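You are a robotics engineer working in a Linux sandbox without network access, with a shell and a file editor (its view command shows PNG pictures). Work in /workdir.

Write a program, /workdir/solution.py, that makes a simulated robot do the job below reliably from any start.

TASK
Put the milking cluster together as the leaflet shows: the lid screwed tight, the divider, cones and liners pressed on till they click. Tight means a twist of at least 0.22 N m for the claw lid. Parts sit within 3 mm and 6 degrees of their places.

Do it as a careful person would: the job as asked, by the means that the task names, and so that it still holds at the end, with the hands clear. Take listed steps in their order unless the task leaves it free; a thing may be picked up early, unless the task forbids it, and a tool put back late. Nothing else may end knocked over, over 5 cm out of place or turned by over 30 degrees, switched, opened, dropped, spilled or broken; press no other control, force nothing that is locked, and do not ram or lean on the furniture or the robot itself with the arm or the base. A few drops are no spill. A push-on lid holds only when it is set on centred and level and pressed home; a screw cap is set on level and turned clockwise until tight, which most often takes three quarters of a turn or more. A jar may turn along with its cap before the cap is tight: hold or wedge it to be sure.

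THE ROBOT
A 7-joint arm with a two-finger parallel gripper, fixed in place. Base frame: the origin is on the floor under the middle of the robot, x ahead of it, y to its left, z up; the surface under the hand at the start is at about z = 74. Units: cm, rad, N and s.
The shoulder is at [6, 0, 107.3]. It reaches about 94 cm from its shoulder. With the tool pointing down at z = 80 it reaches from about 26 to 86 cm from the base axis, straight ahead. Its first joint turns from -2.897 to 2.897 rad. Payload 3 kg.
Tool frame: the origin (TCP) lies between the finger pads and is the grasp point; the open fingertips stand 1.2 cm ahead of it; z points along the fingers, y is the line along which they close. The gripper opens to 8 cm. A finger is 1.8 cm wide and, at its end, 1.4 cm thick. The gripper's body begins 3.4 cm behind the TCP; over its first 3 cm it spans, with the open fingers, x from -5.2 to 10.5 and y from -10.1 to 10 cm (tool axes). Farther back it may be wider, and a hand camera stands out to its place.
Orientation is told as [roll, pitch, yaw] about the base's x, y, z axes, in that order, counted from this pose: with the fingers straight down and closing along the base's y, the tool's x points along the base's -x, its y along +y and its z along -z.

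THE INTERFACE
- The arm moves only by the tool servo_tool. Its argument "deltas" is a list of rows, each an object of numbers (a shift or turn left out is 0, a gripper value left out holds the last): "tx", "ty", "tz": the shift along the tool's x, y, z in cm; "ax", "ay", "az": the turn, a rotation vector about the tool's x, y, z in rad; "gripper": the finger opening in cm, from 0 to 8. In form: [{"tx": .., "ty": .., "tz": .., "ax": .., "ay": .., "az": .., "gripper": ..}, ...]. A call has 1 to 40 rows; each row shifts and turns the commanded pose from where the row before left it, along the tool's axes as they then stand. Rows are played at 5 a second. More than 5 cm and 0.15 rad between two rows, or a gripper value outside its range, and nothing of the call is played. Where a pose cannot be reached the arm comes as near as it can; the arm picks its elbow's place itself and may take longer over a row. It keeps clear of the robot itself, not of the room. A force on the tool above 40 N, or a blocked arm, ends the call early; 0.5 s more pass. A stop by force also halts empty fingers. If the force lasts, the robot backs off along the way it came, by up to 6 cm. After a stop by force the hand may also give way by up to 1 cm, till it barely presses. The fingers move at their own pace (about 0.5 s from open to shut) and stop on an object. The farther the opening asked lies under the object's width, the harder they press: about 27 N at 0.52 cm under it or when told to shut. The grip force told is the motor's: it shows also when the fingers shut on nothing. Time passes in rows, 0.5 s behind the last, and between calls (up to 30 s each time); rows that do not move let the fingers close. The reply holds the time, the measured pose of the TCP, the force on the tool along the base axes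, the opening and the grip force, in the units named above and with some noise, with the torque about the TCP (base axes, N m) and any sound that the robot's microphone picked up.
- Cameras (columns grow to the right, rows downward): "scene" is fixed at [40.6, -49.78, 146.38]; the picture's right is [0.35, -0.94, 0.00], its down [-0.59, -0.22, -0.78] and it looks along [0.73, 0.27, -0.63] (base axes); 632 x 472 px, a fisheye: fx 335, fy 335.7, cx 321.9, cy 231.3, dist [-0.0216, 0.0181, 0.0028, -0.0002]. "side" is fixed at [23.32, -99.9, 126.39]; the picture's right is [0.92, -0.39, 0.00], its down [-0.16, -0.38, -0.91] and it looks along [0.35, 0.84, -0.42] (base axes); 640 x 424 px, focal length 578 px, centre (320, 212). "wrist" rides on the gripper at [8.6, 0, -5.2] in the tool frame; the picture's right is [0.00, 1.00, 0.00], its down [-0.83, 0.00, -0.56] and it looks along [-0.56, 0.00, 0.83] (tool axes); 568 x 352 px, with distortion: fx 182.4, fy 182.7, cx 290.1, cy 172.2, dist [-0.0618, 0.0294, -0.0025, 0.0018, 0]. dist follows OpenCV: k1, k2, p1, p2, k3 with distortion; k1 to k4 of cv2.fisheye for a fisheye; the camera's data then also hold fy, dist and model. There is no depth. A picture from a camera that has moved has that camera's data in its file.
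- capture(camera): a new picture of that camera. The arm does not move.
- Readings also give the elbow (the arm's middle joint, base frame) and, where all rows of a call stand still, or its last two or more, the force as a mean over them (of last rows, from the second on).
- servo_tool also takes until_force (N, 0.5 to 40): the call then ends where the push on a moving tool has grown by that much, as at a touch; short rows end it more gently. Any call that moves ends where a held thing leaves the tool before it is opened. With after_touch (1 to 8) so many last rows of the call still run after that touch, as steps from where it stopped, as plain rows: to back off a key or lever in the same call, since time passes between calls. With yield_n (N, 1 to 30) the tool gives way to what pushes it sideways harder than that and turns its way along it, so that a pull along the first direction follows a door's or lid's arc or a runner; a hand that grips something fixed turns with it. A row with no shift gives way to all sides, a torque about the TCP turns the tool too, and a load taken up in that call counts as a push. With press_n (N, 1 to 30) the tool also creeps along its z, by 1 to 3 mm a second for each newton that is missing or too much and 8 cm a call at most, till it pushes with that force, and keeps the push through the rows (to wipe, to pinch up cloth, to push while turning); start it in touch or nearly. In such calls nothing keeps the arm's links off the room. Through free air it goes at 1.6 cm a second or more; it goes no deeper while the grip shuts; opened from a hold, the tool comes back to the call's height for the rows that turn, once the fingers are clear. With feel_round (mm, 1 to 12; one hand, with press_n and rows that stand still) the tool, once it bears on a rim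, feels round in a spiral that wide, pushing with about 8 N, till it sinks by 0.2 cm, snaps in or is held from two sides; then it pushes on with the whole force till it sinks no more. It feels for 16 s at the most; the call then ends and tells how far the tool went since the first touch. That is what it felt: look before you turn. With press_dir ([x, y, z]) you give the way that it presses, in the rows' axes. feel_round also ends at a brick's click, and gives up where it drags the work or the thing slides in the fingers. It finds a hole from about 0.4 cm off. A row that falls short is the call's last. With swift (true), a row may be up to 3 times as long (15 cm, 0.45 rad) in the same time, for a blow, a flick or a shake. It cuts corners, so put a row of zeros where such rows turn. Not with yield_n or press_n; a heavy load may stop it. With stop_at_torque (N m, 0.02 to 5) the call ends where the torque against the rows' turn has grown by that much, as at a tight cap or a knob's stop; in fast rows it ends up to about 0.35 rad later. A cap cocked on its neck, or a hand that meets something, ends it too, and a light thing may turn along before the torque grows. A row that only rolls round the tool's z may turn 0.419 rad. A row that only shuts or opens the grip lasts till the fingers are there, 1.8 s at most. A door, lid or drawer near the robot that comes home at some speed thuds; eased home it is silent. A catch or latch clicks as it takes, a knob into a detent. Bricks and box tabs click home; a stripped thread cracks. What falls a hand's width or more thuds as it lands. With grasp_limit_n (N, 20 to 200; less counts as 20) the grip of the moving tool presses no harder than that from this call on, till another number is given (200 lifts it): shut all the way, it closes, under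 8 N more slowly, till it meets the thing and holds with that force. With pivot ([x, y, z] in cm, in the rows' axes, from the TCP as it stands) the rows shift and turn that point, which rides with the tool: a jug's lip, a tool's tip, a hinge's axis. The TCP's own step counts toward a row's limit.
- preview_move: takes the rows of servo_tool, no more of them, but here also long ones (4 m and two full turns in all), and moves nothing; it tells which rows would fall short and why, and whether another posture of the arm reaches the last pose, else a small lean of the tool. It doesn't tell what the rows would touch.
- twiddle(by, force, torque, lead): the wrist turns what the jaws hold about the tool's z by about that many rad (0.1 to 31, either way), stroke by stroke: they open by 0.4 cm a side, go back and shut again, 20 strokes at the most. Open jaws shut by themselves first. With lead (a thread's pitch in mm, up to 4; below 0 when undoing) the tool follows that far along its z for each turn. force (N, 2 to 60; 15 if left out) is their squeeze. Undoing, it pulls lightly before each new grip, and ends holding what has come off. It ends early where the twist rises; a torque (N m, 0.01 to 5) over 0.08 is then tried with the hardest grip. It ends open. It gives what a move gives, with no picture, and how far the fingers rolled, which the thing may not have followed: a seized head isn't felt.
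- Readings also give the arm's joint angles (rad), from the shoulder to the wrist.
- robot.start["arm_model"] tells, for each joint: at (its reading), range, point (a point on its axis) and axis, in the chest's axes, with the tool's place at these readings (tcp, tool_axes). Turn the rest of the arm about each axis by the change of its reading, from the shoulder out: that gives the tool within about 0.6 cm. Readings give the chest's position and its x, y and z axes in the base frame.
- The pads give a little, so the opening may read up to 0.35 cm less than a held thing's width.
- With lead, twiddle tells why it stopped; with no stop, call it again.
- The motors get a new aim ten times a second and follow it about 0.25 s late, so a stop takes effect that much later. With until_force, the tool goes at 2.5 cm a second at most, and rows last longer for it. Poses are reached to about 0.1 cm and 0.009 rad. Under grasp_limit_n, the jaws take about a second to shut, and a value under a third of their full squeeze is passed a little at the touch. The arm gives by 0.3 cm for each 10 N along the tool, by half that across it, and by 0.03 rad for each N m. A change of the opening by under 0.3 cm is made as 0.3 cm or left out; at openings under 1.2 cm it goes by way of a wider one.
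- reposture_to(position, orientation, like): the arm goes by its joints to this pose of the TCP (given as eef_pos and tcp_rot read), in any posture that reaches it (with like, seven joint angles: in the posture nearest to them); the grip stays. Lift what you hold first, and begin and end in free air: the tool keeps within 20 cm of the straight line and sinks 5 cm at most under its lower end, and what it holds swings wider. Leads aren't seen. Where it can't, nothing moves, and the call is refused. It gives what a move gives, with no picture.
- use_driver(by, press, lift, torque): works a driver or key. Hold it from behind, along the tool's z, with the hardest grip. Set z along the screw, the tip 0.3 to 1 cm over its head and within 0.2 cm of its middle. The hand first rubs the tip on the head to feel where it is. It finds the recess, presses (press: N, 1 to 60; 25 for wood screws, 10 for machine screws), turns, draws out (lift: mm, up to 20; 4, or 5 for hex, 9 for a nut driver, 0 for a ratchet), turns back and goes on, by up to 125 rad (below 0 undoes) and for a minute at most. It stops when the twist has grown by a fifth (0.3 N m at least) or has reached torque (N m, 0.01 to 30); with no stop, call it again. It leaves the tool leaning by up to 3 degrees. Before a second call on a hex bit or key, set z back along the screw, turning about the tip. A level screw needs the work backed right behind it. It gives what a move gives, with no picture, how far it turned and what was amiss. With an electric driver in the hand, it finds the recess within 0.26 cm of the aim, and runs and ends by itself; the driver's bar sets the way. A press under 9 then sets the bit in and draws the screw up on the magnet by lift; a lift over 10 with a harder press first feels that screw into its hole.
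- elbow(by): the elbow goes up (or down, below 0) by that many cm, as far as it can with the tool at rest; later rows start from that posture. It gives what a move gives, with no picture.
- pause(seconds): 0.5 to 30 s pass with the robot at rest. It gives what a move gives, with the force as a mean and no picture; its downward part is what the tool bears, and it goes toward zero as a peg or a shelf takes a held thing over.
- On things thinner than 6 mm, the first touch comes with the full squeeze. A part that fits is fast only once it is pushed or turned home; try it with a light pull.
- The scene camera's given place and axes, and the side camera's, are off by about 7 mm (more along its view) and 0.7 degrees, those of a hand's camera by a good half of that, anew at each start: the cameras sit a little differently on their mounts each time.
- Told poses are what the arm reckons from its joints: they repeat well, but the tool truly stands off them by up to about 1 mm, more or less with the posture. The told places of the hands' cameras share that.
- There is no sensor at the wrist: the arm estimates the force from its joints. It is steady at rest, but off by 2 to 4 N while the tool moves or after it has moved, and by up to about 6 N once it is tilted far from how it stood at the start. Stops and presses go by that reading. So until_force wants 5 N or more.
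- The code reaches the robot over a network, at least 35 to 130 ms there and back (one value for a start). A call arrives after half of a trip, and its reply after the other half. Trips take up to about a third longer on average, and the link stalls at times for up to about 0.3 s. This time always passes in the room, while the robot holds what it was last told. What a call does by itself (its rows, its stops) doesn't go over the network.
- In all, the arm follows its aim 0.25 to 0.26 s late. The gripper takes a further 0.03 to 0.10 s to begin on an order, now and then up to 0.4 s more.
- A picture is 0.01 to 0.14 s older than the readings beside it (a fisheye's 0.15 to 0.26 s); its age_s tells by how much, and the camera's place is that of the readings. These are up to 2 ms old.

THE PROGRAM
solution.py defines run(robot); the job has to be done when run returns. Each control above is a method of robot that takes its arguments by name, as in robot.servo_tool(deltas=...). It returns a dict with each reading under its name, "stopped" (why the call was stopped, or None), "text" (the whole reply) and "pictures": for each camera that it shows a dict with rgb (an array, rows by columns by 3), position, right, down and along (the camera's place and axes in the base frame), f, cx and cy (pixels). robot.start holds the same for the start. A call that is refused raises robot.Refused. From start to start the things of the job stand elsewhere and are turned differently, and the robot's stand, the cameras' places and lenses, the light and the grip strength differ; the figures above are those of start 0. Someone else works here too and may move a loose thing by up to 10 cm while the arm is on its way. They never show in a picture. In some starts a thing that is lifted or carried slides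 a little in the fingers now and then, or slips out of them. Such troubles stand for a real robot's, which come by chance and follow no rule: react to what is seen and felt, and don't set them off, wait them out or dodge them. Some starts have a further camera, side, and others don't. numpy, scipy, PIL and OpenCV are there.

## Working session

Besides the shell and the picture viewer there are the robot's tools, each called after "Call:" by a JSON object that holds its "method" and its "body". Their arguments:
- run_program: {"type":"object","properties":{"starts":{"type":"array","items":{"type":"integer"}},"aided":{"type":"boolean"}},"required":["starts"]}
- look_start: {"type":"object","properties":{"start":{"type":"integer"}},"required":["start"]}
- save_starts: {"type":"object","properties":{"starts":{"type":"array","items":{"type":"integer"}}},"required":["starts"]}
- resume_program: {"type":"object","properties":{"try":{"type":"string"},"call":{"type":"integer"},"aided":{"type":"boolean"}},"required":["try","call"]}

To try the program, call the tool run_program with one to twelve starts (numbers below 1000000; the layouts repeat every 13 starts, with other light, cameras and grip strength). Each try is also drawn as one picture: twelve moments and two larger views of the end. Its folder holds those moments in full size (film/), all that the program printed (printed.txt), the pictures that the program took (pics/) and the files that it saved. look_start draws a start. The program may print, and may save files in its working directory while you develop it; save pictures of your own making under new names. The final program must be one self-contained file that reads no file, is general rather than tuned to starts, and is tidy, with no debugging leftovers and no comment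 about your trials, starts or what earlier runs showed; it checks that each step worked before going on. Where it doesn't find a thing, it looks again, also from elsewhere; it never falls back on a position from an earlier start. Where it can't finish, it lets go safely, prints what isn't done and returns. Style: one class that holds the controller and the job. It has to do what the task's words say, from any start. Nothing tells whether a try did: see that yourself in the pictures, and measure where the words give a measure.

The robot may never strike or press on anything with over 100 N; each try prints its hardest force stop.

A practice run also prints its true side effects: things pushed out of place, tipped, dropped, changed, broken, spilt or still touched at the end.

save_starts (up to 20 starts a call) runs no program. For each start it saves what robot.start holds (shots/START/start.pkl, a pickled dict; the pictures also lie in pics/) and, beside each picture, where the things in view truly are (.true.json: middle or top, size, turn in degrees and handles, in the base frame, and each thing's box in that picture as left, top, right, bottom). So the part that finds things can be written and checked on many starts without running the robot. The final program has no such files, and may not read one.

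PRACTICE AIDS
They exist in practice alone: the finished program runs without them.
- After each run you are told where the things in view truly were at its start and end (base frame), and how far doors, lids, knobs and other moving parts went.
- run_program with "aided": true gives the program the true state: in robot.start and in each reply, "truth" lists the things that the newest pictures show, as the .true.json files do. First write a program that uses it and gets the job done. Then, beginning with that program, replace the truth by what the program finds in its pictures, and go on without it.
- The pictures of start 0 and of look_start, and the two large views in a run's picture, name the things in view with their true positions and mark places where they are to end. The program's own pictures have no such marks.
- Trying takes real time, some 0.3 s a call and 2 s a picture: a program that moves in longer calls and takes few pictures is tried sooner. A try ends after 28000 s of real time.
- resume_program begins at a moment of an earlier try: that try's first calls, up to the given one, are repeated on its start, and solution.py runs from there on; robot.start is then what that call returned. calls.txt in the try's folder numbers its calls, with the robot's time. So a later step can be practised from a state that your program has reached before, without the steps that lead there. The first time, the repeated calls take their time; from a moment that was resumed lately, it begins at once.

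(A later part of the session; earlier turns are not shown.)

View /workdir/runs/057_start179/film.png

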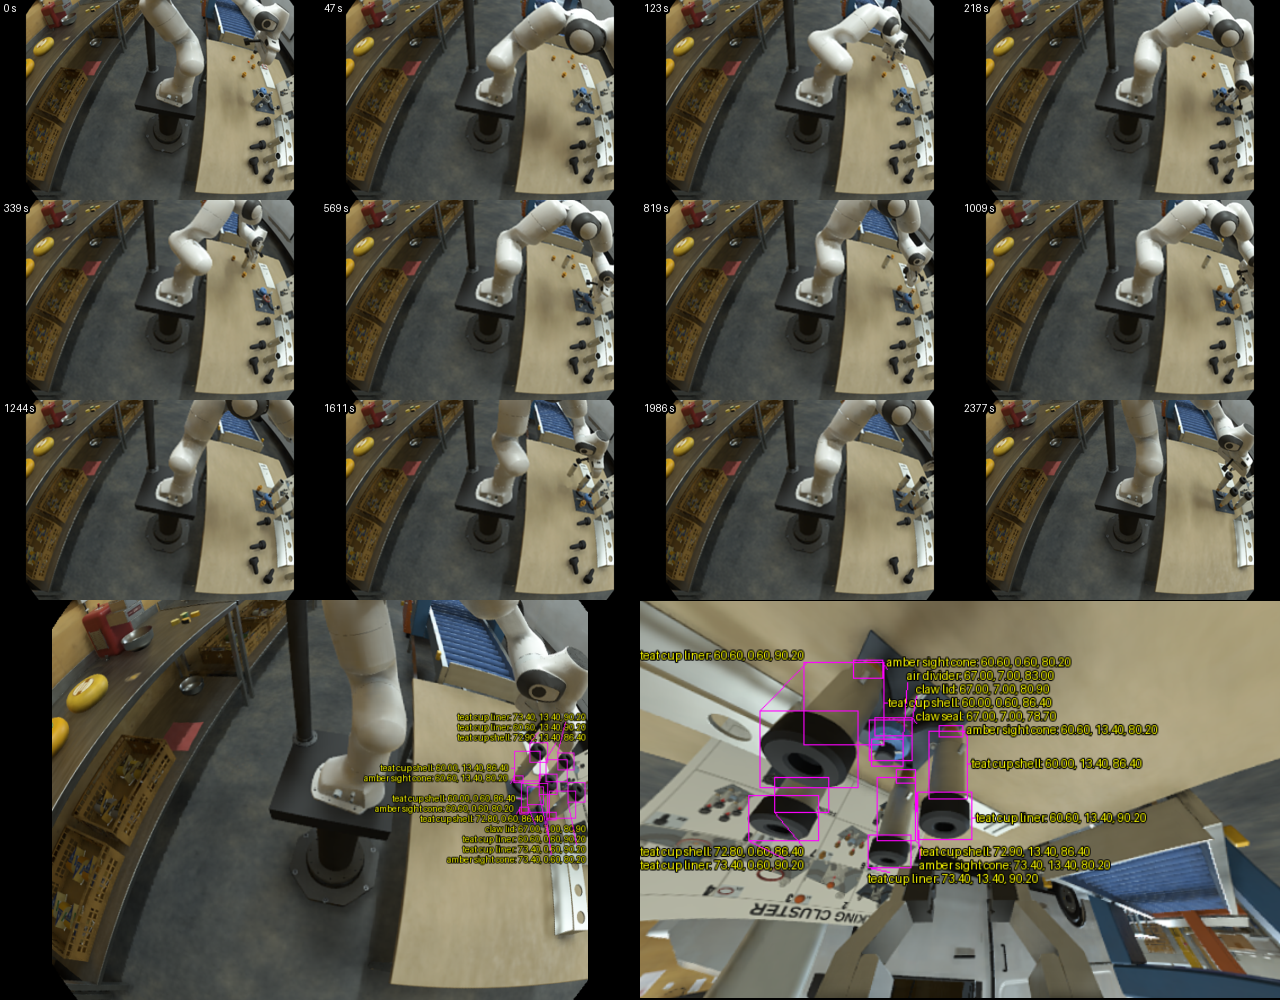

